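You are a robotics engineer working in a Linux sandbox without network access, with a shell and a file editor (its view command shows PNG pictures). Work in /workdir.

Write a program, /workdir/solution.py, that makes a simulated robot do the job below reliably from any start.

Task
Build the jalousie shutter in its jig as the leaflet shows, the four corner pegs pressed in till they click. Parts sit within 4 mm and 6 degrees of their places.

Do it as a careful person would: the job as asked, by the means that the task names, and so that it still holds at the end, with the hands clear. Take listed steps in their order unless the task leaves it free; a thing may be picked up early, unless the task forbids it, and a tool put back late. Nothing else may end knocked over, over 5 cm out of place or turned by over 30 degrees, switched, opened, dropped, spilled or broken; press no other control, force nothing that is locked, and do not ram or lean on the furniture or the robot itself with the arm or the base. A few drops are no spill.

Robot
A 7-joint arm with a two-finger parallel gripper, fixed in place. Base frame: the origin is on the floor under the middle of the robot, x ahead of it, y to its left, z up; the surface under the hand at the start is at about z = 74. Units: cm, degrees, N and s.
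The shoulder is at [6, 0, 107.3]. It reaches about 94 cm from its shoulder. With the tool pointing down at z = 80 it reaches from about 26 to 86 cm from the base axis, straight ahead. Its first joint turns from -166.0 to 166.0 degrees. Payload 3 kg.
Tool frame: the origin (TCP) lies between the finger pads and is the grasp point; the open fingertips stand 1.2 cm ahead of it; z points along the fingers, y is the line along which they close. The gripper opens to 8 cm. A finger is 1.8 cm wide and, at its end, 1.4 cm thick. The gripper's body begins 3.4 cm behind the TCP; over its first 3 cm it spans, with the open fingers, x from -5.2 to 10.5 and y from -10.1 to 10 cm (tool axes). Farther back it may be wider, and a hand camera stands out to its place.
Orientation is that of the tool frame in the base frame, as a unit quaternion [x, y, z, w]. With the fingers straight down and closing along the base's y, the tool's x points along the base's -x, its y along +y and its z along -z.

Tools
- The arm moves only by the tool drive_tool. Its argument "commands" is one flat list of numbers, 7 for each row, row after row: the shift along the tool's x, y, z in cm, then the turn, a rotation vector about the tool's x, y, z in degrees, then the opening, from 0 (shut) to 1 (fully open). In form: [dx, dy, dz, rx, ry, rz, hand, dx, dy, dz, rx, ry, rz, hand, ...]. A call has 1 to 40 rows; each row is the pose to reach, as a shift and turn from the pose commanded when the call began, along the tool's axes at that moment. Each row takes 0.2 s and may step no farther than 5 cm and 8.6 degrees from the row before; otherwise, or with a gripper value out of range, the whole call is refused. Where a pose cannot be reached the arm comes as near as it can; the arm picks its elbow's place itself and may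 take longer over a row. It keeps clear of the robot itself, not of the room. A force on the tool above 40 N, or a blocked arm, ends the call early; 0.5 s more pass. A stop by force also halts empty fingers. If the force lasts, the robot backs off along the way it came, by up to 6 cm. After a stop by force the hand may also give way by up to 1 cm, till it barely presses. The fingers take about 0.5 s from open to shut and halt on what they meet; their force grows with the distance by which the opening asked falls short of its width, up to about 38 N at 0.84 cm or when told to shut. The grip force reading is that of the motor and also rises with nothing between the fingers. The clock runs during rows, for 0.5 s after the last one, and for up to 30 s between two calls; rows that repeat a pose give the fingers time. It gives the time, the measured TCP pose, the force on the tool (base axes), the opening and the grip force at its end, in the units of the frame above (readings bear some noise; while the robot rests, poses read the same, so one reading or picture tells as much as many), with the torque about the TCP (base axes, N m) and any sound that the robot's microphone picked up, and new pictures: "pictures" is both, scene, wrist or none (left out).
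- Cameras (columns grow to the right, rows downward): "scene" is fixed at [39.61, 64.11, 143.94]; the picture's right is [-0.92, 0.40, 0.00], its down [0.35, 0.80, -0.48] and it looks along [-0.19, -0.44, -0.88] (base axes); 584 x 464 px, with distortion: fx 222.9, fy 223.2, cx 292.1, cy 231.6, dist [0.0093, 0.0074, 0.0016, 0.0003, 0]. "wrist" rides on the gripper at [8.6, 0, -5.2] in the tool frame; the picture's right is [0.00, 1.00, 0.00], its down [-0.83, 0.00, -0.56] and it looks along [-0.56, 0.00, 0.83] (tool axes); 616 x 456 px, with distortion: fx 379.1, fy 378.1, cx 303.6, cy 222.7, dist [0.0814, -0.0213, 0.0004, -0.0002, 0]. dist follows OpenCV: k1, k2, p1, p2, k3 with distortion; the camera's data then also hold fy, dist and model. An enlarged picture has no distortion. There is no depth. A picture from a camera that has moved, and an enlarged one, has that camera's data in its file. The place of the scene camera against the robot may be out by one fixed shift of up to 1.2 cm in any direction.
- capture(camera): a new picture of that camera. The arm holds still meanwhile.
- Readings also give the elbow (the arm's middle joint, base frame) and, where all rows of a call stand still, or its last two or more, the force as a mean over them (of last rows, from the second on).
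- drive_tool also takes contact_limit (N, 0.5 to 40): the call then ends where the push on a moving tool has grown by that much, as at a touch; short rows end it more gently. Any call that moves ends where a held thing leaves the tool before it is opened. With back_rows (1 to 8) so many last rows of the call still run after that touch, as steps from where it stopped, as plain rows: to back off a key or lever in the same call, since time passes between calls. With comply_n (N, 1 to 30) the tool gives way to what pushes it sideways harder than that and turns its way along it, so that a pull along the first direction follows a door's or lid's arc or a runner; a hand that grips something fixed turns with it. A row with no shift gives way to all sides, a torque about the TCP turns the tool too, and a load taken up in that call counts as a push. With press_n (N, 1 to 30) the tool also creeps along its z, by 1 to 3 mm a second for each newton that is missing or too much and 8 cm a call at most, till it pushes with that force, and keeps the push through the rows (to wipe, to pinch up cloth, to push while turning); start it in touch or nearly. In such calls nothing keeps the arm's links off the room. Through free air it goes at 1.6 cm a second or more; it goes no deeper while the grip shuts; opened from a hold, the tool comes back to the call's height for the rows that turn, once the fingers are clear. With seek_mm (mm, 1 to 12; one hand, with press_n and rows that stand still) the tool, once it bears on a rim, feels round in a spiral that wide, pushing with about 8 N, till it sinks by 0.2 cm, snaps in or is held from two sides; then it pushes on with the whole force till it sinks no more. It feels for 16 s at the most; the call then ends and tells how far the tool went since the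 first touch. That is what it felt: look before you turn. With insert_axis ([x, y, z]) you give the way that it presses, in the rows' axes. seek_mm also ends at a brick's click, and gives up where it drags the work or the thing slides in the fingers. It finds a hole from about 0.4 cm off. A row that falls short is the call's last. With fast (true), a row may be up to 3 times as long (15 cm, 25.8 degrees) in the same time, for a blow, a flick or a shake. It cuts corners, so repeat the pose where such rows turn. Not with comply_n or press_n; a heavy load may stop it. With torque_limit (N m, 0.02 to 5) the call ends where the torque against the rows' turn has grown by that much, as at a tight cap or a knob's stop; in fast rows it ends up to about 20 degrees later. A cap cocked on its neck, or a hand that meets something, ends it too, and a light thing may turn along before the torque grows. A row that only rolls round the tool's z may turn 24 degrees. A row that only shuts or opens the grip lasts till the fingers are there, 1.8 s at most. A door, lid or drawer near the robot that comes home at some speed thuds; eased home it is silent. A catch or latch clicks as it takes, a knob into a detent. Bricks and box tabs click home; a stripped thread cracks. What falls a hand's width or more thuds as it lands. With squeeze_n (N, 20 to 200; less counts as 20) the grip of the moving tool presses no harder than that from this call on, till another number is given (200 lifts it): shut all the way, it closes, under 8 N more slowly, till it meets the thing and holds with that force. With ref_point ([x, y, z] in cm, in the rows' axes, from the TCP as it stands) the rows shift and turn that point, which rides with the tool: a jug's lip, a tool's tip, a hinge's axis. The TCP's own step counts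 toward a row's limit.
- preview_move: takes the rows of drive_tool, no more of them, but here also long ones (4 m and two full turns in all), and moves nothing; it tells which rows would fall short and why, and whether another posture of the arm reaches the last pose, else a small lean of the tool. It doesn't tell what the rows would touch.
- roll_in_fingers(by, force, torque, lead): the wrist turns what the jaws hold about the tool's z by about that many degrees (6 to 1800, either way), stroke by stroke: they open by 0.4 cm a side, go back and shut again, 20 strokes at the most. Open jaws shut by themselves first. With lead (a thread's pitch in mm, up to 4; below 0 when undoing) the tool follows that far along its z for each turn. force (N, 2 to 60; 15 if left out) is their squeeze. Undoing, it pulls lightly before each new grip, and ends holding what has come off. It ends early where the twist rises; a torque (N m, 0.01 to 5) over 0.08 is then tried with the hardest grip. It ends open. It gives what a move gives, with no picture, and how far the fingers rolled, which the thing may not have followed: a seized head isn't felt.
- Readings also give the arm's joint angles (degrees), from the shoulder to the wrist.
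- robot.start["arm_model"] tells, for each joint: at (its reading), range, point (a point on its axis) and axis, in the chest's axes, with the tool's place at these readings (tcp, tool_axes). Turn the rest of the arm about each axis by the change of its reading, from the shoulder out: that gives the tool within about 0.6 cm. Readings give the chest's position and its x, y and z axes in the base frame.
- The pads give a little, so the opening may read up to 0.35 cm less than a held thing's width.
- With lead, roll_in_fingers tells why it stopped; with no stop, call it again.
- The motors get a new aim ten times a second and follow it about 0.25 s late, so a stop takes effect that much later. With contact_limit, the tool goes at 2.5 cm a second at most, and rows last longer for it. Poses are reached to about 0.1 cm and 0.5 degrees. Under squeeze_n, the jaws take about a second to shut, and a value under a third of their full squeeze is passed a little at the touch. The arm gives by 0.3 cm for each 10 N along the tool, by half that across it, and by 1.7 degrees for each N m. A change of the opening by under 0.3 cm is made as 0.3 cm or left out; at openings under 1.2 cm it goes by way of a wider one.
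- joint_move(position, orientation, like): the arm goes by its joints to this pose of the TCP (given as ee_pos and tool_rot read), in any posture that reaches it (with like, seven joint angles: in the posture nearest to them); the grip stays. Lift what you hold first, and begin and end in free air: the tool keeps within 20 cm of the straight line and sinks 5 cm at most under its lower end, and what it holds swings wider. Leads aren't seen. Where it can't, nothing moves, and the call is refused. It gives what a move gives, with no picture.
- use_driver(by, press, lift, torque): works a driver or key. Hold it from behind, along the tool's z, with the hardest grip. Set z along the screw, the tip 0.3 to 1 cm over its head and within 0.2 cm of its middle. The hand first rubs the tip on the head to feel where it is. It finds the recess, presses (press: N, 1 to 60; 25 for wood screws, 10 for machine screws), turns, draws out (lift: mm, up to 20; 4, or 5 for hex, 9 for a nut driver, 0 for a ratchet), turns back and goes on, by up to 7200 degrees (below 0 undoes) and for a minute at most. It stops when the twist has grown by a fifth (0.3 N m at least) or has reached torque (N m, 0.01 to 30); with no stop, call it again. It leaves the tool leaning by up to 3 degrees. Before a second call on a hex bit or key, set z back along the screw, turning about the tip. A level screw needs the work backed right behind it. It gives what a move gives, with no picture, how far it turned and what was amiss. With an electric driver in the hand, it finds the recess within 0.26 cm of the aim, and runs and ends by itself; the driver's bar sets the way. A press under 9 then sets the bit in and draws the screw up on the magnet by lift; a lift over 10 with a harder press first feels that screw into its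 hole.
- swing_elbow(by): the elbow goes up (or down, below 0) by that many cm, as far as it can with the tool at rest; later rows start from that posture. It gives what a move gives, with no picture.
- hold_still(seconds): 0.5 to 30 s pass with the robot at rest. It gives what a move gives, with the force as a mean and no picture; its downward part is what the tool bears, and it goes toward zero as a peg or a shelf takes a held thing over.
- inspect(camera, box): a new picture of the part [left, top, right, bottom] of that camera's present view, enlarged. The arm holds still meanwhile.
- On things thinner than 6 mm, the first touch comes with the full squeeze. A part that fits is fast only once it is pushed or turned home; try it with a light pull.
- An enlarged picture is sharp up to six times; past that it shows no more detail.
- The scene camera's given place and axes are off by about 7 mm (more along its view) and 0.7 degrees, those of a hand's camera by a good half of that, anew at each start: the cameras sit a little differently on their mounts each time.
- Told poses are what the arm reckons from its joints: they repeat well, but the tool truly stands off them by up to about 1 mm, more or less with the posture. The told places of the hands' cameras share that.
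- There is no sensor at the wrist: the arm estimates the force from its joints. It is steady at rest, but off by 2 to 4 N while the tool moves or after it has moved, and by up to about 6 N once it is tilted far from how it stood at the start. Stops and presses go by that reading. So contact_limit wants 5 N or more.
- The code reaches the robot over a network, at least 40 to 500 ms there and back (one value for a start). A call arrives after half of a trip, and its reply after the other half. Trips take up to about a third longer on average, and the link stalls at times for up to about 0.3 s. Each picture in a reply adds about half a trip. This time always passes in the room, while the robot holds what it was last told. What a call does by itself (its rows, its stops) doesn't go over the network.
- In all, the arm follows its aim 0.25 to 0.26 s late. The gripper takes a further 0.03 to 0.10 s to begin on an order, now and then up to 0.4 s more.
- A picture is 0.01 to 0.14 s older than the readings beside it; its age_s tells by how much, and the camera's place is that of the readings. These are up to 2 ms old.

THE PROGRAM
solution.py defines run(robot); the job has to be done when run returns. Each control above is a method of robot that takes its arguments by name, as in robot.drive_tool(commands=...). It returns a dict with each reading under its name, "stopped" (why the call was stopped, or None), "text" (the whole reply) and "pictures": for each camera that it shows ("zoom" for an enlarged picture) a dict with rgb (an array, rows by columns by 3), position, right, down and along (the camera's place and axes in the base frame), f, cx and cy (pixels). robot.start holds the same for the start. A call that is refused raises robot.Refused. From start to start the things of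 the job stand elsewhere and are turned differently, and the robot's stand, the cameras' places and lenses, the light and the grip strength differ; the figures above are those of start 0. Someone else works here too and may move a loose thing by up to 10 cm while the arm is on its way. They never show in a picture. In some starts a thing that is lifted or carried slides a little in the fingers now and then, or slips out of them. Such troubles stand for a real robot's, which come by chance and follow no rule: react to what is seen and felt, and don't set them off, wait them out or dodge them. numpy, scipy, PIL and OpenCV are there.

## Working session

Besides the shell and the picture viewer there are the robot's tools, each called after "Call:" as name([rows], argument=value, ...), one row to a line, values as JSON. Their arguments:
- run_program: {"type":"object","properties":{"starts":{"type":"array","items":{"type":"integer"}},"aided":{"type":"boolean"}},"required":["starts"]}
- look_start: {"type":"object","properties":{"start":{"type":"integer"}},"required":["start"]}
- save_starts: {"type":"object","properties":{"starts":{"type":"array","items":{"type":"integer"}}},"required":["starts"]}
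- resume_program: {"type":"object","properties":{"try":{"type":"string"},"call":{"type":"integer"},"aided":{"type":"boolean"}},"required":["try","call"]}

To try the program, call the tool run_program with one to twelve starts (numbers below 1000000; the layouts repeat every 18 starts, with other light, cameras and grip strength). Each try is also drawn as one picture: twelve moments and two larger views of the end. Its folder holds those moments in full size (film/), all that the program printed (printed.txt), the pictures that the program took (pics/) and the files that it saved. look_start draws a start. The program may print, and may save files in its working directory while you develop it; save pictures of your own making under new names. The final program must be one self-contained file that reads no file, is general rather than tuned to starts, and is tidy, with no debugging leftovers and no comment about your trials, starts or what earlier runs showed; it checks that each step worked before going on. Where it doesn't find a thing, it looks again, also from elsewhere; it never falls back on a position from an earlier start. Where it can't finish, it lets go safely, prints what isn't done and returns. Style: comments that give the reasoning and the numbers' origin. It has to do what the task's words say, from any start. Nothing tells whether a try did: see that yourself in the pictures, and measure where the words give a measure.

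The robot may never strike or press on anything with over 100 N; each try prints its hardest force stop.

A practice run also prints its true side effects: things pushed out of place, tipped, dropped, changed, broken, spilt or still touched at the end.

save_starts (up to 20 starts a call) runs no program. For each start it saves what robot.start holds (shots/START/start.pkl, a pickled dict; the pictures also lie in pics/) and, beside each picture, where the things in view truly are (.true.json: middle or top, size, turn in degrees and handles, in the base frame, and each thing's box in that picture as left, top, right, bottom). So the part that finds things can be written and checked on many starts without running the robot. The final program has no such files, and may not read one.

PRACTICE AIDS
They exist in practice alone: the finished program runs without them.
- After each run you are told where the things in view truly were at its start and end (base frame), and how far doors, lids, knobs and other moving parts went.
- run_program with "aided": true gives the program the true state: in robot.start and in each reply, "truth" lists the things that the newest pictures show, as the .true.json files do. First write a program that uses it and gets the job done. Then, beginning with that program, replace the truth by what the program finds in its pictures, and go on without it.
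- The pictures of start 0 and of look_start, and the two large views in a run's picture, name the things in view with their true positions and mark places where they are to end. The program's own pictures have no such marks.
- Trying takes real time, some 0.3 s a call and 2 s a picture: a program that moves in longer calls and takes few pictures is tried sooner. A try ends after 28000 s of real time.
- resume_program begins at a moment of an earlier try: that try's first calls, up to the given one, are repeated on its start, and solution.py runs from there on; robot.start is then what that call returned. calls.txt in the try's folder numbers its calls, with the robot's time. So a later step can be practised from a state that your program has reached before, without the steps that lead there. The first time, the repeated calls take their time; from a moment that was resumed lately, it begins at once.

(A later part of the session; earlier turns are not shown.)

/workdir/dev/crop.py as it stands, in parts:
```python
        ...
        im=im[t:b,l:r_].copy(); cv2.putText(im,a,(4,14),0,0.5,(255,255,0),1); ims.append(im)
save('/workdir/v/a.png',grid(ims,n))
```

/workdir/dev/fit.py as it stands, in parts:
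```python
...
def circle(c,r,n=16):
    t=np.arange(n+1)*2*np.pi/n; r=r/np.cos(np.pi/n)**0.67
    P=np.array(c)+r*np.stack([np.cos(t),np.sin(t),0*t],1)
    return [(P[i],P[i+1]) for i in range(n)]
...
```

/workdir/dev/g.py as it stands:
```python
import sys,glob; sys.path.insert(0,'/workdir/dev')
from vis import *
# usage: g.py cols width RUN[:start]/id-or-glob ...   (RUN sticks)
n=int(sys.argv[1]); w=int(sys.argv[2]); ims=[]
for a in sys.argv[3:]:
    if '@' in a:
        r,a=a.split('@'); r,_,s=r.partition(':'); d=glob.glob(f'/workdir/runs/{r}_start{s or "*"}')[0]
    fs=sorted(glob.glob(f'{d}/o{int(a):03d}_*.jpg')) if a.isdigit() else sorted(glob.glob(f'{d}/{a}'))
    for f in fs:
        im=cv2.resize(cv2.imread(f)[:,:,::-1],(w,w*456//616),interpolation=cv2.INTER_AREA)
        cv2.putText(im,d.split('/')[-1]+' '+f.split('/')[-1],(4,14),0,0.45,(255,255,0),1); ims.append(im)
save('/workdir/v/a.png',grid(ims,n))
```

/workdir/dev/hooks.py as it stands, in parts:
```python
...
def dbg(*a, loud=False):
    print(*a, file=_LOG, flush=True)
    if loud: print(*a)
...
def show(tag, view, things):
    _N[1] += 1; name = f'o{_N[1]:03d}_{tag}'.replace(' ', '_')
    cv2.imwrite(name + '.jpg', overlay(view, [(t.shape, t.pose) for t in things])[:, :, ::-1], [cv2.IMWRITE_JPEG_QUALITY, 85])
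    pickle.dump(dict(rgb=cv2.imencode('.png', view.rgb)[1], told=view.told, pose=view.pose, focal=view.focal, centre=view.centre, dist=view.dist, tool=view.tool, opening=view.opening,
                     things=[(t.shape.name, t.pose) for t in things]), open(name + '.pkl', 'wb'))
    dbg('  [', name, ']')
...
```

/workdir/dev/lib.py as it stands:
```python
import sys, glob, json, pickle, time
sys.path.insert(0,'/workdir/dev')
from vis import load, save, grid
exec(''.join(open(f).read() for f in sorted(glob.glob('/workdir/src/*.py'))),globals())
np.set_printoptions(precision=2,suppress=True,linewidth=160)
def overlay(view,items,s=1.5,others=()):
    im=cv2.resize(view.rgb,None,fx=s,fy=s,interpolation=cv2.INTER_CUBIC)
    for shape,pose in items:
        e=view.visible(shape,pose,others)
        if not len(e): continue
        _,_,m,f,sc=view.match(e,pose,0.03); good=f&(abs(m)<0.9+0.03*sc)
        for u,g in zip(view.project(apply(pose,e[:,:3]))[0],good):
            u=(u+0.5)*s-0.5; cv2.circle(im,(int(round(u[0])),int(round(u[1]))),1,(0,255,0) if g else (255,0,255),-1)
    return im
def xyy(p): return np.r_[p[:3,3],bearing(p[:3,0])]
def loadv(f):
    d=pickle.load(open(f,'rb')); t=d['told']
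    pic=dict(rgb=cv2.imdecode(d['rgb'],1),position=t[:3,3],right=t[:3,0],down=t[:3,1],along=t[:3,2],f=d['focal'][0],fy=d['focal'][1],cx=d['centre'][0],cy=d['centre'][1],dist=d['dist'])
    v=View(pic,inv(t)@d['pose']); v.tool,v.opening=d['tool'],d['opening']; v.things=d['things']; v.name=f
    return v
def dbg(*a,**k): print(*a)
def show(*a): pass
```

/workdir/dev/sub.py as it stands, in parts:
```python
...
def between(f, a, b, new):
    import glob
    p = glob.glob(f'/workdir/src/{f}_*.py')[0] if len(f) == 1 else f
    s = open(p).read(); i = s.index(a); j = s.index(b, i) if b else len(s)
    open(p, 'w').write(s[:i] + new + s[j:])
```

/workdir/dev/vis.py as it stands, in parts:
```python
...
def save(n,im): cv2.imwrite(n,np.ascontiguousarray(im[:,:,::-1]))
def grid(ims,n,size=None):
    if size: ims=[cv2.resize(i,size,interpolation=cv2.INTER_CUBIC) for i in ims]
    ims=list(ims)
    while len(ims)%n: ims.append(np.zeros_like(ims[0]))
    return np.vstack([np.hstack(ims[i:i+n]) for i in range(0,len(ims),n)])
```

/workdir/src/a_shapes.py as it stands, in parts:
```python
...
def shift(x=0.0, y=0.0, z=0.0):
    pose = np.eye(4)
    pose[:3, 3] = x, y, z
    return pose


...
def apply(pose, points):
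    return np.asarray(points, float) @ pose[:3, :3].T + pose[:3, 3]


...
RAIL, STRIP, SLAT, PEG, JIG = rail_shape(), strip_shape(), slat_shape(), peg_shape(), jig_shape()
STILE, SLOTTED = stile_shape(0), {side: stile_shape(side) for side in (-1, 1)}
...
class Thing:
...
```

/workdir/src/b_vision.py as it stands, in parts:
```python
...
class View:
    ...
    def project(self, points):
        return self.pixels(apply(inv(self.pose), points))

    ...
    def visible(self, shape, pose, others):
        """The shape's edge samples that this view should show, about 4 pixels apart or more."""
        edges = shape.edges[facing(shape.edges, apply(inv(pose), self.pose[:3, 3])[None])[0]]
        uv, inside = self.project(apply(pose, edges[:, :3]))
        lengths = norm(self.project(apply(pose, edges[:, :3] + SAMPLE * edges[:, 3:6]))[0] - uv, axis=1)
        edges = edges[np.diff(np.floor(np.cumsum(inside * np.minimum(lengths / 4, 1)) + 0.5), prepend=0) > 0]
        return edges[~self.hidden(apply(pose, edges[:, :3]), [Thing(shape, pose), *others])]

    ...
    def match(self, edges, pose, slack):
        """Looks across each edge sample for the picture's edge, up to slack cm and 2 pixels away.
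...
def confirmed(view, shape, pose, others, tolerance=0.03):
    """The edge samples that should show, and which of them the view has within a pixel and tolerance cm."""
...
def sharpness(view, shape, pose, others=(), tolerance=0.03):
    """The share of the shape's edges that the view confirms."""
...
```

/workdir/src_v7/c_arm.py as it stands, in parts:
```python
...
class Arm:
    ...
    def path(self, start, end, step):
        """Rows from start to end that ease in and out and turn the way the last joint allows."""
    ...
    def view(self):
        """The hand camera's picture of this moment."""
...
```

```bash
cd /workdir; python3 - <<'E'
import sys; sys.path.insert(0,'/workdir/dev'); from sub import *
between('e', "                # A pose that merely hides", "        show('held'", """                gain = sharpness(view, shape, slid, others) - score
                if shape is PEG:
                    # So little of a peg shows that a pose which hides its faint shank would win by its share.
                    old, new = (confirmed(view, shape, either, others)[1].sum() for either in (pose, slid))
                    dbg('count', old, new, loud=gain > proof)  #DBG
                    gain = min(gain, new / (old + 1) - 1)
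                if gain > proof:
                    pose, score, self.settled = slid, sharpness(view, shape, slid, others), inv(view.tool) @ slid
""")
E
for s in 103 109; do f=runs/045_start$s/log.txt; m=$(grep -n "MISHAP" $f | head -1 | cut -d: -f1); n=$(head -$m $f | grep -n "=== step" | tail -1 | cut -d: -f1); sed -n "${n},${m}p" $f | grep -v "^register\|_hover" | cut -c1-200; done; grep -h "^slat [0-9]" runs/04[45]_*/log.txt | sort | uniq -c
```

```text
=== step 12 slat 429.2 state 12
plan slat 1.3 grasp [-3.    0.    1.25] lean (array([ 0., -0.,  0.]), np.float64(-0.0)) (np.float64(0.6), 0.2)
  t=433.8 [76.92 30.45 81.92] miss [ 0.01 -0.01 -0.    0.04 -0.1  -0.03] F [-0.1, -0.3, -1.3] op 1.03 0.1 j [ 13  61  17  62 -18  59 -14] {'pictures': 'wrist'}  
track rack [-0.12  0.    0.05 -0.    0.    0.03] 1.0
track slat [0.08 0.   0.06 0.   0.   0.01] 1.0
  [ o114_close ]
  t=435.6 [76.92 30.45 81.5 ] miss [ 0.05 -0.    0.07 -0.15  0.07 -0.12] F [1.3, -1.1, -0.5] op 1.03 0.0 j [ 13  62  17  62 -18  59 -14] {}  
  t=438.3 [76.91 30.39 78.04] miss [ 0.    0.03  0.06 -0.15  0.07 -0.12] F [-0.3, -1.0, -1.6] op 1.03 0.0 j [ 14  65  16  60 -18  57 -14] {'contact_limit': 6.0}  
  t=439.5 [76.91 30.39 78.04] miss [ 0.    0.02  0.05 -0.11  0.05 -0.08] F [-0.3, -1.0, -1.6] op 0.53 29.8 j [ 14  65  16  60 -18  57 -14] {}  
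  t=441.8 [76.88 30.41 85.37] miss [-0.01 -0.01 -0.01 -0.03 -0.07 -0.06] F [0.3, -1.0, -2.4] op 0.53 30.1 j [ 11  58  20  63 -19  62 -13] {'pictures': 'wrist'}  
tight [-0.01  0.01  0.03  0.07  0.13 -0.06] 0.96
  [ o115_held ]
  t=446.3 [49.98 41.89 85.14] miss [-0.07  0.02  0.   -0.08 -0.08  0.13] F [-0.1, -0.5, -0.2] op 0.53 29.7 j [  0  38  40 112   3  41 -12] {'pictures': 'wrist'}  
tight [-0.    0.02 -0.    0.04  0.05 -0.1 ] 0.81
slid [-0.01  0.02  0.02  0.11  0.13 -0.11] 0.81 0.83
slid [-0.01  0.03 -0.06  0.09 -1.82 -0.13] 0.81 0.82
  [ o116_held ]
slat 3.45 26
  t=449.0 [48.91 43.14 82.16] miss [0.04 0.03 0.03 0.33 0.13 0.21] F [-0.3, -0.9, -0.1] op 0.53 30.2 j [  3  42  39 112   2  38 -12] {'pictures': 'wrist'}  
tight [-0.01  0.01  0.01  0.04  0.03 -0.12] 0.87
slid [-0.    0.02  0.01  0.08  0.07 -0.16] 0.87 0.87
slid [ 0.    0.03 -0.13  0.07 -3.05 -0.18] 0.87 1.0
  [ o118_held ]
line up [ 0.06  0.01  0.03  0.44 -3.09  0.11]
  t=451.0 [48.93 43.12 82.29] miss [ 0.03 -0.    0.01  0.06  0.09 -0.21] F [1.1, -1.0, -0.7] op 0.53 30.3 j [  4  42  38 110   1  42 -11] {'pictures': 'wrist'}  
tight [ 0.01  0.   -0.03  0.   -0.15 -0.01] 0.97
  [ o120_held ]
line up [ 0.01  0.01 -0.02  0.07 -0.19 -0.24]
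  t=453.4 [48.41 43.61 81.16] miss [ 0.01  0.04  0.21 -0.14  0.56  0.32] F [0.1, -2.8, 5.6] op 0.53 30.3 j [  6  43  37 110   1  40 -11] {'contact_limit': 15, 'pictures': 'wrist'}  
tight [ 0.    0.   -0.04  0.01 -0.18  0.03] 0.97
  [ o122_held ]
short [ 0.01  0.04  0.21 -0.14  0.56  0.32] [0.1, -2.8, 5.6] [-7.88 -0.1   1.7   7.92  0.02  1.81]
  t=455.2 [49.26 42.78 83.71] miss [ 0.02 -0.02 -0.18 -0.26 -0.45  0.05] F [-0.3, 0.2, -0.7] op 0.53 30.8 j [  4  40  38 110   2  44 -11] {'pictures': 'wrist'}  
tight [ 0.01  0.   -0.02  0.03 -0.12 -0.  ] 0.98
  [ o124_held ]
slat 3.45 26
  t=457.6 [48.95 43.12 82.23] miss [ 0.03  0.05 -0.02 -0.26  0.19 -0.29] F [-0.1, -0.1, 0.1] op 0.53 30.0 j [  5  42  37 110   1  42 -11] {'pictures': 'wrist'}  
tight [ 0.01  0.   -0.02  0.01 -0.15  0.01] 0.97
  [ o126_held ]
line up [ 0.01 -0.04 -0.07 -0.26 -0.05 -0.27]
  t=460.0 [48.47 43.68 81.13] miss [ 0.08 -0.03  0.22  0.35  0.67  0.12] F [0.1, -1.7, 4.6] op 0.53 29.6 j [  5  43  37 110   1  41 -11] {'contact_limit': 15, 'pictures': 'wrist'}  
tight [ 0.   -0.   -0.02 -0.   -0.14  0.06] 0.99
  [ o128_held ]
short [ 0.08 -0.03  0.22  0.35  0.67  0.12] [0.1, -1.7, 4.6] [-7.81 -0.09  1.65  7.99 -0.02  1.79]
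  t=461.8 [49.26 42.79 83.63] miss [-0.04 -0.05 -0.2  -0.13 -0.49 -0.07] F [0.0, 0.0, 0.2] op 0.53 30.3 j [  4  40  38 110   2  44 -12] {'pictures': 'wrist'}  
tight [ 0.01  0.   -0.02  0.01 -0.17  0.  ] 0.97
  [ o130_held ]
slat 3.45 26
  t=464.2 [49.02 43.15 82.31] miss [ 0.09  0.01  0.05 -0.14  0.29  0.25] F [0.3, -1.1, -1.3] op 0.53 30.0 j [  5  42  37 109   2  43 -11] {'pictures': 'wrist'}  
tight [ 0.01  0.   -0.02  0.01 -0.16  0.01] 0.98
  [ o132_held ]
line up [ 0.06  0.01  0.03 -0.09 -0.12  0.2 ]
  t=466.7 [48.43 43.67 81.12] miss [ 0.03 -0.09  0.22  0.11  0.68  0.  ] F [-1.1, -1.5, 5.6] op 0.53 29.7 j [  6  43  37 110   1  41 -11] {'contact_limit': 15, 'pictures': 'wrist'}  
tight [ 0.   -0.02 -0.01  0.01 -0.1   0.03] 1.0
  [ o134_held ]
short [ 0.03 -0.09  0.22  0.11  0.68  0.  ] [-1.1, -1.5, 5.6] [-7.85 -0.09  1.71  7.95 -0.06  1.84]
  t=468.5 [49.34 42.71 83.6 ] miss [-0.01  0.08 -0.19 -0.14 -0.51 -0.27] F [0.1, 0.0, -0.5] op 0.53 30.4 j [  4  40  38 109   2  45 -11] {'pictures': 'wrist'}  
tight [ 0.02 -0.   -0.03  0.02 -0.2   0.01] 1.0
  [ o136_held ]
MISHAP t 468.5 pic 137 at [ 14.71  -2.93   8.71 -88.6 ]
=== step 12 slat 433.3 state 12
plan slat 0.2 grasp [-2.    0.    1.25] lean (array([ 0., -0.,  0.]), np.float64(-0.0)) (np.float64(0.6), 0.2)
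  t=438.4 [77.48 23.83 81.96] miss [ 0.02  0.02 -0.01  0.1   0.05  0.03] F [1.1, 0.6, -0.3] op 1.02 0.1 j [  8  56  16  70 -16  55 -19] {'pictures': 'wrist'}  
track rack [-0.02 -0.02  0.07 -0.    0.    0.03] 1.0
track slat [-0.02  0.    0.06  0.    0.   -0.01] 1.0
  [ o113_close ]
  t=440.3 [77.47 23.8  81.54] miss [0.03 0.02 0.04 0.1  0.05 0.01] F [0.3, 0.8, 0.4] op 1.02 0.0 j [  8  57  16  70 -16  55 -20] {}  
  t=442.9 [77.43 23.77 78.06] miss [-0.02  0.01  0.    0.1   0.05  0.01] F [1.3, 0.7, 0.8] op 1.02 0.0 j [  8  61  15  69 -16  53 -19] {'contact_limit': 6.0}  
  t=444.2 [77.43 23.78 78.07] miss [-0.   -0.    0.01  0.22 -0.03  0.01] F [0.9, 1.1, 0.8] op 0.51 44.7 j [  8  61  15  69 -16  53 -19] {}  
  t=446.6 [77.46 23.8  85.2 ] miss [ 0.03 -0.01 -0.02  0.01  0.04  0.01] F [0.5, 0.7, -1.6] op 0.51 44.9 j [  7  53  16  71 -15  58 -20] {'pictures': 'wrist'}  
tight [ 0.02 -0.05  0.04  0.09  0.07 -0.04] 0.89
slid [ 0.02 -0.05  0.04  0.09  0.07 -0.04] 0.89 0.89
slid [ 0.01 -0.05 -0.    0.08 -1.53 -0.07] 0.89 0.95
  [ o114_held ]
  t=451.8 [50.63 42.61 84.96] miss [-0.01 -0.01 -0.08 -0.02  0.01  0.13] F [0.5, 1.0, 0.5] op 0.51 45.3 j [  4  38  37 110   5  42 -14] {'pictures': 'wrist'}  
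tight [-0.01 -0.04 -0.05 -0.   -0.24 -0.01] 0.98
  [ o115_held ]
slat 3.45 26
  t=454.6 [49.58 43.72 82.19] miss [ 0.    0.03 -0.03 -0.05  0.64 -0.06] F [1.1, 1.0, -0.2] op 0.51 45.3 j [  6  41  36 110   4  38 -13] {'pictures': 'wrist'}  
tight [-0.01 -0.04 -0.05 -0.02 -0.27 -0.01] 0.99
  [ o117_held ]
line up [-0.   -0.03 -0.05 -0.13 -0.4  -0.1 ]
  t=457.1 [49.11 44.31 81.14] miss [ 0.09  0.    0.25 -0.17  0.51  0.17] F [2.2, -0.8, 3.7] op 0.51 45.2 j [  7  43  36 110   4  37 -12] {'contact_limit': 15, 'pictures': 'wrist'}  
tight [-0.   -0.04 -0.05 -0.   -0.27  0.03] 1.0
  [ o119_held ]
short [ 0.09  0.    0.25 -0.17  0.51  0.17] [2.2, -0.8, 3.7] [-7.82 -0.09  1.75  7.98 -0.01  1.86]
  t=459.0 [49.92 43.46 83.65] miss [-0.01 -0.05 -0.22  0.03 -0.59 -0.03] F [2.4, 0.8, -2.7] op 0.51 44.7 j [  5  40  37 110   4  41 -13] {'pictures': 'wrist'}  
tight [-0.   -0.04 -0.06  0.02 -0.27 -0.01] 0.99
  [ o121_held ]
slat 3.45 26
  t=461.5 [49.65 43.68 82.17] miss [ 0.03  0.1  -0.    0.15  0.16 -0.11] F [0.4, 0.5, -0.6] op 0.51 45.7 j [  5  42  38 110   2  39 -12] {'pictures': 'wrist'}  
tight [-0.01 -0.04 -0.05  0.01 -0.28 -0.01] 1.0
  [ o123_held ]
line up [ 0.   -0.09 -0.02  0.11 -0.03 -0.01]
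  t=464.0 [49.05 44.28 81.1 ] miss [ 0.03 -0.07  0.24  0.26  0.76  0.21] F [1.1, -1.3, 5.0] op 0.51 45.1 j [  6  44  37 110   2  37 -12] {'contact_limit': 15, 'pictures': 'wrist'}  
tight [-0.   -0.04 -0.05  0.   -0.32  0.05] 1.0
  [ o125_held ]
short [ 0.03 -0.07  0.24  0.26  0.76  0.21] [1.1, -1.3, 5.0] [-7.86 -0.09  1.67  7.94  0.    1.83]
  t=465.9 [49.92 43.34 83.62] miss [-0.04  0.02 -0.15 -0.06 -0.56 -0.09] F [1.3, 1.1, -1.4] op 0.51 45.1 j [  4  41  38 110   3  40 -12] {'pictures': 'wrist'}  
tight [-0.   -0.04 -0.05  0.01 -0.3   0.  ] 0.98
  [ o127_held ]
slat 3.45 26
  t=468.4 [49.58 43.77 82.14] miss [ 0.06  0.   -0.08  0.04 -0.16 -0.22] F [0.8, 0.1, 0.2] op 0.51 45.6 j [  5  42  37 110   2  40 -12] {'pictures': 'wrist'}  
tight [-0.01 -0.04 -0.05  0.   -0.28 -0.01] 1.0
  [ o129_held ]
line up [ 0.02 -0.01 -0.1   0.04  0.28 -0.2 ]
  t=470.8 [49.1  44.32 81.09] miss [ 0.1  -0.1   0.23  0.2   0.54  0.24] F [1.0, -1.7, 5.9] op 0.51 45.4 j [  6  44  37 110   2  37 -12] {'contact_limit': 15, 'pictures': 'wrist'}  
tight [-0.   -0.05 -0.05  0.04 -0.33  0.02] 1.0
  [ o131_held ]
short [ 0.1  -0.1   0.23  0.2   0.54  0.24] [1.0, -1.7, 5.9] [-7.82 -0.1   1.69  7.98 -0.    1.8 ]
  t=472.7 [49.99 43.35 83.56] miss [-0.05  0.07 -0.19 -0.07 -0.45  0.01] F [0.5, 0.9, -1.4] op 0.51 45.3 j [  4  41  38 110   3  41 -12] {'pictures': 'wrist'}  
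tight [-0.   -0.05 -0.05  0.05 -0.29 -0.01] 0.97
  [ o133_held ]
MISHAP t 472.7 pic 134 at [ 14.67  -2.02   8.6  -89.6 ]
      1 slat 0.8 40
     47 slat 1.4 40
      9 slat 2.8 38
      3 slat 3.1 36
      3 slat 3.2 33
     27 slat 3.3 30
      8 slat 3.35 28
     17 slat 3.45 26
```

```bash
cd /workdir; python3 - <<'E'
import glob,re,numpy as np
np.set_printoptions(precision=2,suppress=True,linewidth=170)
num=lambda s:[float(x) for x in re.findall(r'-?\d+\.?\d*(?:e-?\d+)?',s)]
for d in sorted(glob.glob('runs/04[45]_*')):
    step=None
    for l in open(d+'/log.txt'):
        if l.startswith('=== step'): step=int(l.split()[2])-4; tr=0
        if re.match(r'slat \d',l): rel=num(l); tr+=1
        if l.startswith('line up'): lu=num(l)
        if l.startswith('short') and (rel[1]<=30):
            v=num(l); e=np.array(v[9:]).reshape(2,3); F=np.array(v[6:9])
            flag='<<<' if e[:,2].max()+1.9>rel[0]+0.15 else ''
            if step==8 or flag: print(d[-8:],step,tr,rel,'out',e[:,2]+1.9,'lat',e[:,1],'len',e[:,0].mean().round(2),'miss',np.array(v[:6]),'Fx,z',np.array([(F[0]-F[1])*.707,F[2]]),'lineup',np.array(lu)[[1,5]],flag)
E
```

```text
_start15 8 1 [3.45, 26.0] out [3.43 3.49] lat [-0.1  -0.05] len 0.02 miss [ 0.05 -0.02  0.11  0.29  0.17  0.08] Fx,z [1.84 2.4 ] lineup [0.02 0.05] 
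_start17 6 1 [3.3, 30.0] out [3.39 3.54] lat [-0.08 -0.05] len 0.07 miss [0.08 0.   0.17 0.   0.61 0.14] Fx,z [0.07 6.4 ] lineup [ 0.04 -0.04] <<<
_start17 8 1 [3.45, 26.0] out [3.36 3.57] lat [-0.08 -0.07] len 0.01 miss [ 0.03 -0.01  0.09  0.12  0.61 -0.08] Fx,z [1.13 3.5 ] lineup [ 0.02 -0.06] 
_start18 8 1 [3.45, 26.0] out [3.49 3.52] lat [-0.01 -0.02] len 0.0 miss [ 0.    0.02  0.09  0.33  0.23 -0.04] Fx,z [-0.92  2.4 ] lineup [ 0.02 -0.07] 
_start20 8 1 [3.45, 26.0] out [3.49 3.47] lat [-0.07 -0.02] len 0.0 miss [ 0.02 -0.03  0.05 -0.22  0.06  0.23] Fx,z [-2.76 -0.3 ] lineup [ 0.02 -0.25] 
_start22 5 1 [3.35, 28.0] out [5.05 1.15] lat [ 0.07 -0.65] len -1.14 miss [-0.38  0.15  0.72  0.71 -0.49  0.35] Fx,z [-2.55  3.  ] lineup [ 0.06 -0.05] <<<
_start22 5 2 [3.35, 28.0] out [3.37 3.57] lat [-0.08 -0.12] len -0.04 miss [ 0.02 -0.03  0.25 -0.    0.42 -0.11] Fx,z [-1.2  5.9] lineup [-0.02 -0.06] <<<
_start22 8 1 [3.45, 26.0] out [3.49 3.46] lat [-0.06 -0.04] len -0.06 miss [-0.01 -0.03  0.08 -0.06  0.01  0.18] Fx,z [1.41 1.4 ] lineup [ 0.05 -0.04] 
_start30 8 1 [3.45, 26.0] out [3.5  3.43] lat [-0.05 -0.03] len -0.02 miss [ 0.   -0.01  0.04  0.24  0.03 -0.06] Fx,z [2.26 0.2 ] lineup [-0.   0.2] 
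start102 8 1 [3.45, 26.0] out [3.54 3.46] lat [0.02 0.04] len -0.02 miss [ 0.04 -0.1   0.12  0.11  0.05  0.19] Fx,z [0.57 2.6 ] lineup [-0.02 -0.32] 
start103 8 1 [3.45, 26.0] out [3.6  3.71] lat [-0.1   0.02] len 0.02 miss [ 0.01  0.04  0.21 -0.14  0.56  0.32] Fx,z [2.05 5.6 ] lineup [ 0.01 -0.24] <<<
start103 8 2 [3.45, 26.0] out [3.55 3.69] lat [-0.09 -0.02] len 0.09 miss [ 0.08 -0.03  0.22  0.35  0.67  0.12] Fx,z [1.27 4.6 ] lineup [-0.04 -0.27] <<<
start103 8 3 [3.45, 26.0] out [3.61 3.74] lat [-0.09 -0.06] len 0.05 miss [ 0.03 -0.09  0.22  0.11  0.68  0.  ] Fx,z [0.28 5.6 ] lineup [0.01 0.2 ] <<<
start103 8 1 [3.45, 26.0] out [3.57 3.53] lat [-0.05 -0.02] len -0.01 miss [-0.   -0.04  0.05  0.01  0.34  0.02] Fx,z [1.06 1.3 ] lineup [0.02 0.11] 
start104 8 1 [3.45, 26.0] out [3.54 3.43] lat [-0.03 -0.01] len -0.02 miss [ 0.05 -0.05  0.07  0.14 -0.13  0.17] Fx,z [-0.85  2.5 ] lineup [0.02 0.05] 
start106 8 1 [3.45, 26.0] out [3.49 3.46] lat [-0.04 -0.02] len -0.03 miss [-0.   -0.06  0.07  0.13  0.06  0.16] Fx,z [1.98 0.7 ] lineup [ 0.02 -0.24] 
start109 4 1 [3.3, 30.0] out [3.37 3.54] lat [-0.07  0.01] len 0.09 miss [ 0.06 -0.03  0.16  0.02  0.65  0.21] Fx,z [1.91 5.7 ] lineup [0.02 0.  ] <<<
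start109 8 1 [3.45, 26.0] out [3.65 3.76] lat [-0.09 -0.01] len 0.08 miss [ 0.09  0.    0.25 -0.17  0.51  0.17] Fx,z [2.12 3.7 ] lineup [-0.03 -0.1 ] <<<
start109 8 2 [3.45, 26.0] out [3.57 3.73] lat [-0.09  0.  ] len 0.04 miss [ 0.03 -0.07  0.24  0.26  0.76  0.21] Fx,z [1.7 5. ] lineup [-0.09 -0.01] <<<
start109 8 3 [3.45, 26.0] out [3.59 3.7 ] lat [-0.1 -0. ] len 0.08 miss [ 0.1  -0.1   0.23  0.2   0.54  0.24] Fx,z [1.91 5.9 ] lineup [-0.01 -0.2 ] <<<
start109 8 1 [3.3, 30.0] out [3.57 3.42] lat [-0.05 -0.13] len 0.07 miss [ 0.04  0.01  0.19 -0.27  0.67  0.21] Fx,z [1.63 4.5 ] lineup [-0.05 -0.  ] <<<
start114 8 1 [3.45, 26.0] out [3.5  3.46] lat [-0.03 -0.04] len -0.06 miss [-0.02 -0.02  0.08  0.12 -0.06 -0.06] Fx,z [0.92 5.4 ] lineup [0.01 0.2 ] 
```

```bash
cd /workdir/dev; cat > farend.py <<'E'
from lib import *
ims=[]
for a in sys.argv[1:]:
    r,k=a.split('@'); f=glob.glob(f'/workdir/runs/{r}/o{int(k):03d}_hover.pkl')[0]; v=loadv(f)
    slat=v.things[-1][1]; e=max(((x,0,-1.0) for x in (-7.9,7.9)),key=lambda p:-(inv(v.tool)@slat@shift(*p))[0,3]*-1 if False else -(inv(v.tool)@slat@shift(*p))[0,3])
    c=v.project(apply(slat,[e]))[0][0]; s=7; h=30
    raw=cv2.resize(v.rgb,None,fx=s,fy=s,interpolation=cv2.INTER_CUBIC); raw=np.clip((raw/255.)**0.6*255,0,255).astype(np.uint8)
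    ov=raw.copy()
    for name,pose in v.things:
        if name not in('stile','slat'): continue
        sh=SLAT if name=='slat' else SLOTTED[1 if (inv(pose)@v.things[0][1])[1,3]>0 else -1]
        ed=v.visible(sh,pose,[Thing(SLAT,slat)] if pose is not slat else [])
        for u in v.project(apply(pose,ed[:,:3]))[0]:
            u=(u+.5)*s-.5; cv2.circle(ov,(int(u[0]),int(u[1])),2,(255,0,0) if name=='slat' else (0,255,0),-1)
    x,y=int(np.clip(c[0],h,616-h)),int(np.clip(c[1],h,456-h))
    for im in (raw,ov):
        im=im[(y-h)*s:(y+h)*s,(x-h)*s:(x+h)*s].copy(); cv2.putText(im,a,(4,14),0,0.5,(255,255,0),1); ims.append(im)
import vis; vis.save('/workdir/v/a.png',vis.grid(ims,4))
E
grep -n -B3 "^short" ../runs/045_start103/log.txt | grep hover | tail -4;  grep -n -B3 "^short" ../runs/045_start109/log.txt | grep hover | tail -4; grep -n -B3 "^short" ../runs/045_start106/log.txt | grep hover | tail -1
```

```text
514-  [ o123_hover ]
532-  [ o129_hover ]
550-  [ o135_hover ]
611-  [ o151_hover ]
480-  [ o120_hover ]
498-  [ o126_hover ]
516-  [ o132_hover ]
575-  [ o148_hover ]
487-  [ o120_hover ]
```

```bash
cd /workdir/dev; python3 farend.py 045_start103@123 045_start103@135 045_start103@151 045_start109@120 045_start109@132 045_start106@120
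```

```text
(no output)
```

View /workdir/v/a.png

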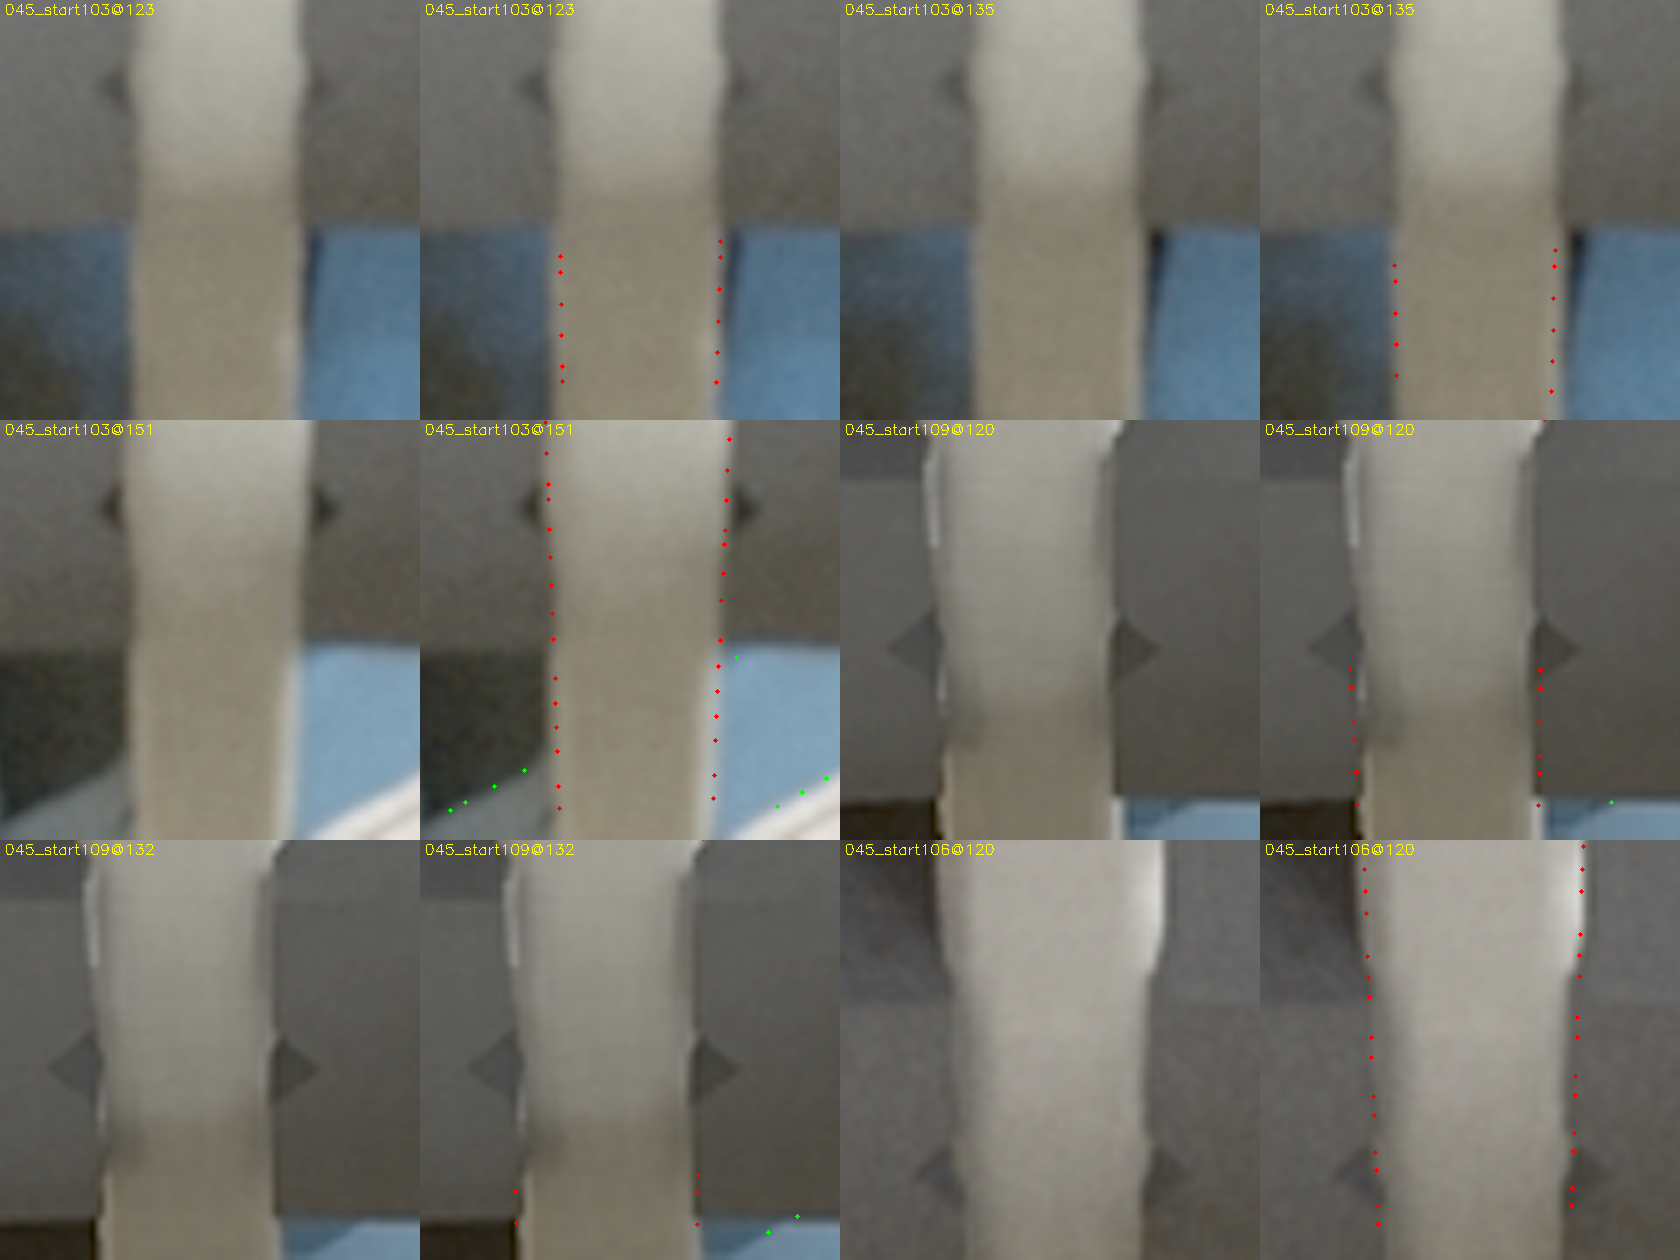

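```bash
cd /workdir; python3 dev/g.py 2 800 045:103@123 151 045:109@120 045:106@120
```

```text
(no output)
```

View /workdir/v/a.png

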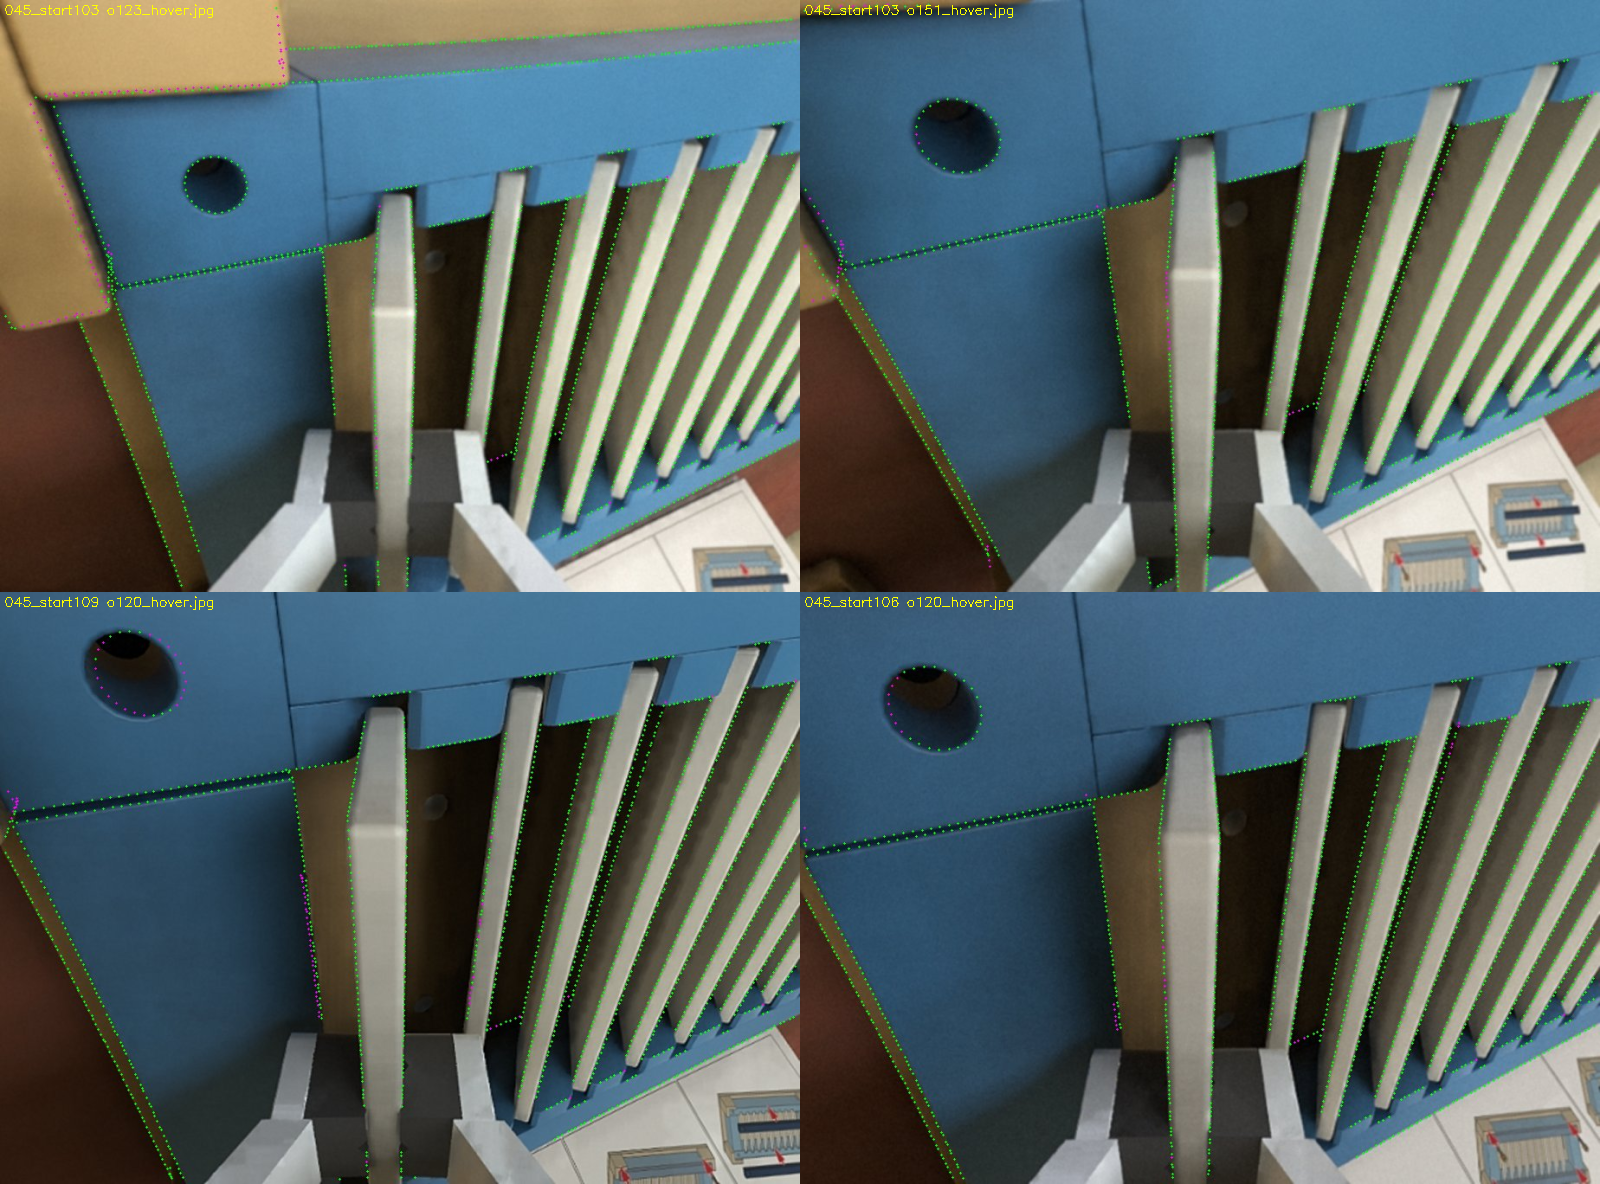

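```bash
cd /workdir; for f in runs/043_*/log.txt runs/02[13]_*/log.txt; do grep -H -A12 "^short" $f | grep "short\|slat check\|push\|MISHAP" | awk -v f=$f '/short/{s=$0; n++} /push|MISHAP/{print s; print $0}' | cut -c1-190; done | head -30; echo; grep -A8 "^short" runs/043_start15/log.txt | grep "short\|slat check\|push" | tail -8 | cut -c1-170
```

```text
runs/043_start15/log.txt:short [0.08 0.01 0.17 0.1  0.56 0.55] [1.7, -1.4, 2.8] [-7.85 -0.04  1.67  7.95  0.07  1.77]
runs/043_start15/log.txt-push 1.8778768486868278

slat check [-0.    0.   -0.06 -0.08  0.1   0.01] 0.87
short [-0.   -0.04  0.15 -0.04  0.75  0.26] [1.0, -2.7, 0.8] [-7.88 -0.01  1.34  7.92  0.08  1.53]
slat check [-0.    0.   -0.07  0.1   0.15  0.02] 0.79
short [ 0.14  0.04  0.28  0.3   0.75 -0.07] [2.1, -1.8, 4.0] [-7.85 -0.04  1.62  7.95  0.04  1.91]
short [0.08 0.01 0.17 0.1  0.56 0.55] [1.7, -1.4, 2.8] [-7.85 -0.04  1.67  7.95  0.07  1.77]
slat check [ 0.01 -0.    2.05 -0.79  0.2  -0.02] 0.5
short [-0.05 -0.    0.1   0.12  0.22  0.15] [-1.1, -3.9, 0.9] [ 7.85 -0.03  1.49 -7.95 -0.04  1.39]
slat check [-0.   -0.   -0.03  1.03  0.27 -0.02] 0.99
```

```bash
cd /workdir; f=runs/043_start15/log.txt; n=$(grep -n "^push" $f | head -1 | cut -d: -f1); sed -n "$((n-22)),$((n+22))p" $f | grep -v "^register" | cut -c1-190;  python3 dev/g.py 3 600 '043:15@o12[5-9]_*.jpg' 'o13[0-3]_*.jpg'
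```

```text
  t=468.7 [49.62 43.7  82.55] miss [ 0.04 -0.04  0.03 -0.   -0.17  0.01] F [0.7, 0.0, -0.7] op 0.55 20.8 j [  6  38  38 122  29  11 -33] {'pictures': 'wrist'}  
tight [ 0.01  0.   -0.05 -0.02 -0.62  0.16] 0.9
slid [-0.01  0.   -0.04 -0.04 -1.06  0.23] 0.9 0.92
slid [ 0.09  0.    0.16  0.02 -4.2   0.11] 0.9 0.89
  [ o123_held ]
  [ o124_hover ]
line up [ 0.02 -0.01 -0.01 -0.06  0.15 -0.1 ]
  t=471.3 [49.05 44.27 81.43] miss [0.08 0.01 0.17 0.1  0.56 0.55] F [1.7, -1.4, 2.8] op 0.55 21.3 j [  6  40  39 122  29   9 -34] {'contact_limit': 15, 'pictures': 'wrist'}  
tight [ 0.   -0.01 -0.06 -0.04 -0.61  0.08] 0.98
  [ o125_held ]
  [ o126_hover ]
short [0.08 0.01 0.17 0.1  0.56 0.55] [1.7, -1.4, 2.8] [-7.85 -0.04  1.67  7.95  0.07  1.77]
  t=473.1 [48.98 44.3  81.3 ] miss [-0.05 -0.01 -0.05 -0.12 -0.2   0.11] F [-0.6, -0.6, -0.5] op 1.96 0.0 j [  7  39  38 122  28   9 -33] {}  
  t=474.6 [49.9  43.38 84.02] miss [-0.03 -0.01 -0.02 -0.08 -0.14  0.08] F [-0.1, 0.1, -2.0] op 1.96 0.1 j [  5  35  39 123  29  13 -33] {}  
  t=478.0 [49.75 48.58 93.36] miss [-0.04  0.02  0.05 -0.24  0.08  0.06] F [0.5, -1.6, 0.1] op 8.0 0.0 j [38 45 14 71 -8 90  7] {'pictures': 'wrist'}  
slat check [ 0.01 -0.    2.05 -0.79  0.2  -0.02] 0.5
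  [ o127_slat ]
  t=482.9 [50.51 45.01 82.18] miss [ 0.06  0.04 -0.04  0.04  0.02 -0.08] F [-2.1, -0.7, 0.8] op 0.0 14.7 j [ 20  39  27 107 -26  40 -73] {}  
  t=484.7 [50.06 45.45 81.42] miss [-1.22  0.04  1.48 -0.07  0.06 -0.08] F [-1.9, -2.6, 2.8] op 0.0 14.5 j [ 21  40  27 107 -26  40 -72] {'contact_limit': 10} stopped in row 5: the force on 
  t=486.0 [50.01 45.49 81.42] miss [-1.15  0.03  1.48 -0.07  0.06 -0.08] F [-1.0, -2.4, 1.6] op 0.0 14.7 j [ 21  40  27 107 -26  40 -72] {'contact_limit': 10} stopped in row 3: the force on 
push 1.8778768486868278
  t=487.5 [50.07 45.43 84.37] miss [-0.08  0.   -0.05  0.11 -0.04 -0.04] F [0.0, -0.3, -1.7] op 0.0 14.7 j [ 19  36  28 108 -25  42 -73] {}  
  t=492.0 [49.78 48.56 93.3 ] miss [-0.    0.05 -0.    0.2   0.04  0.42] F [0.0, -0.5, -0.8] op 8.0 0.0 j [38 45 14 71 -8 90  7] {'pictures': 'wrist'}  
slat check [ 0.04  0.    2.06 -0.03 -0.41 -0.03] 0.49
  [ o128_slat ]
  t=496.9 [51.67 46.01 82.26] miss [-0.02  0.03  0.01 -0.17  0.11 -0.23] F [-0.1, -0.4, 1.2] op 0.0 15.4 j [ 20  41  27 104 -26  42 -73] {}  
  t=498.6 [51.44 46.33 81.83] miss [-1.56  0.1   1.9  -0.17  0.11 -0.12] F [0.3, -1.6, 1.2] op 0.0 15.2 j [ 21  41  27 103 -26  42 -73] {'contact_limit': 10} stopped in row 5: the force on t
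  t=499.9 [51.42 46.33 81.82] miss [-1.56  0.1   1.88 -0.51 -0.12 -0.33] F [-0.1, -0.4, 1.1] op 0.0 15.5 j [ 21  41  26 104 -27  41 -73] {'contact_limit': 10} stopped in row 3: the force on 
push 2.442213009958552
  t=501.4 [51.37 46.3  84.8 ] miss [ 0.01 -0.03 -0.02  0.32 -0.13  0.36] F [-0.6, 0.0, -2.3] op 0.0 15.5 j [ 20  38  28 104 -25  44 -74] {}  
  t=506.0 [49.8  48.59 93.28] miss [ 0.04  0.05 -0.01 -0.13 -0.62  0.28] F [0.2, -1.4, -0.5] op 8.0 0.0 j [38 45 14 70 -8 92  7] {'pictures': 'wrist'}  
slat check [  0.01   0.     1.28   0.55 -13.26  -0.03] 0.0
  [ o129_slat ]
MISHAP t 506.0 pic 129 at [ 10.81   1.53  18.35 -89.69]
  t=508.4 [ 49.49  45.98 104.1 ] miss [0.03 0.01 0.03 0.04 0.21 0.29] F [-0.2, -1.7, -0.8] op 8.0 0.1 j [34 33 13 74  3 96 24] {'pictures': 'wrist'}  
  [ o130_survey ]
  t=512.0 [45.24 49.91 98.38] miss [ 0.01 -0.01  0.01 -0.18  0.08  0.23] F [0.3, -1.3, 0.2] op 8.0 0.0 j [ 43  20   7 105   9  56  82] {'pictures': 'wrist'}  
  t=517.4 [49.09 40.13 98.32] miss [-0.06 -0.06 -0.08 -0.1   0.09 -0.13] F [0.6, -1.1, -0.5] op 8.0 0.0 j [ 30  17  16 108 -12  64 -30] {'pictures': 'wrist'}  
hunt slat 0.73 [  11.78    0.02    3.92 -102.41  -94.83   26.33]
  [ o131_hunt ]
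  [ o132_hunt ]
  [ o133_hunt ]
=== step 12 slat 517.4 state 13
```

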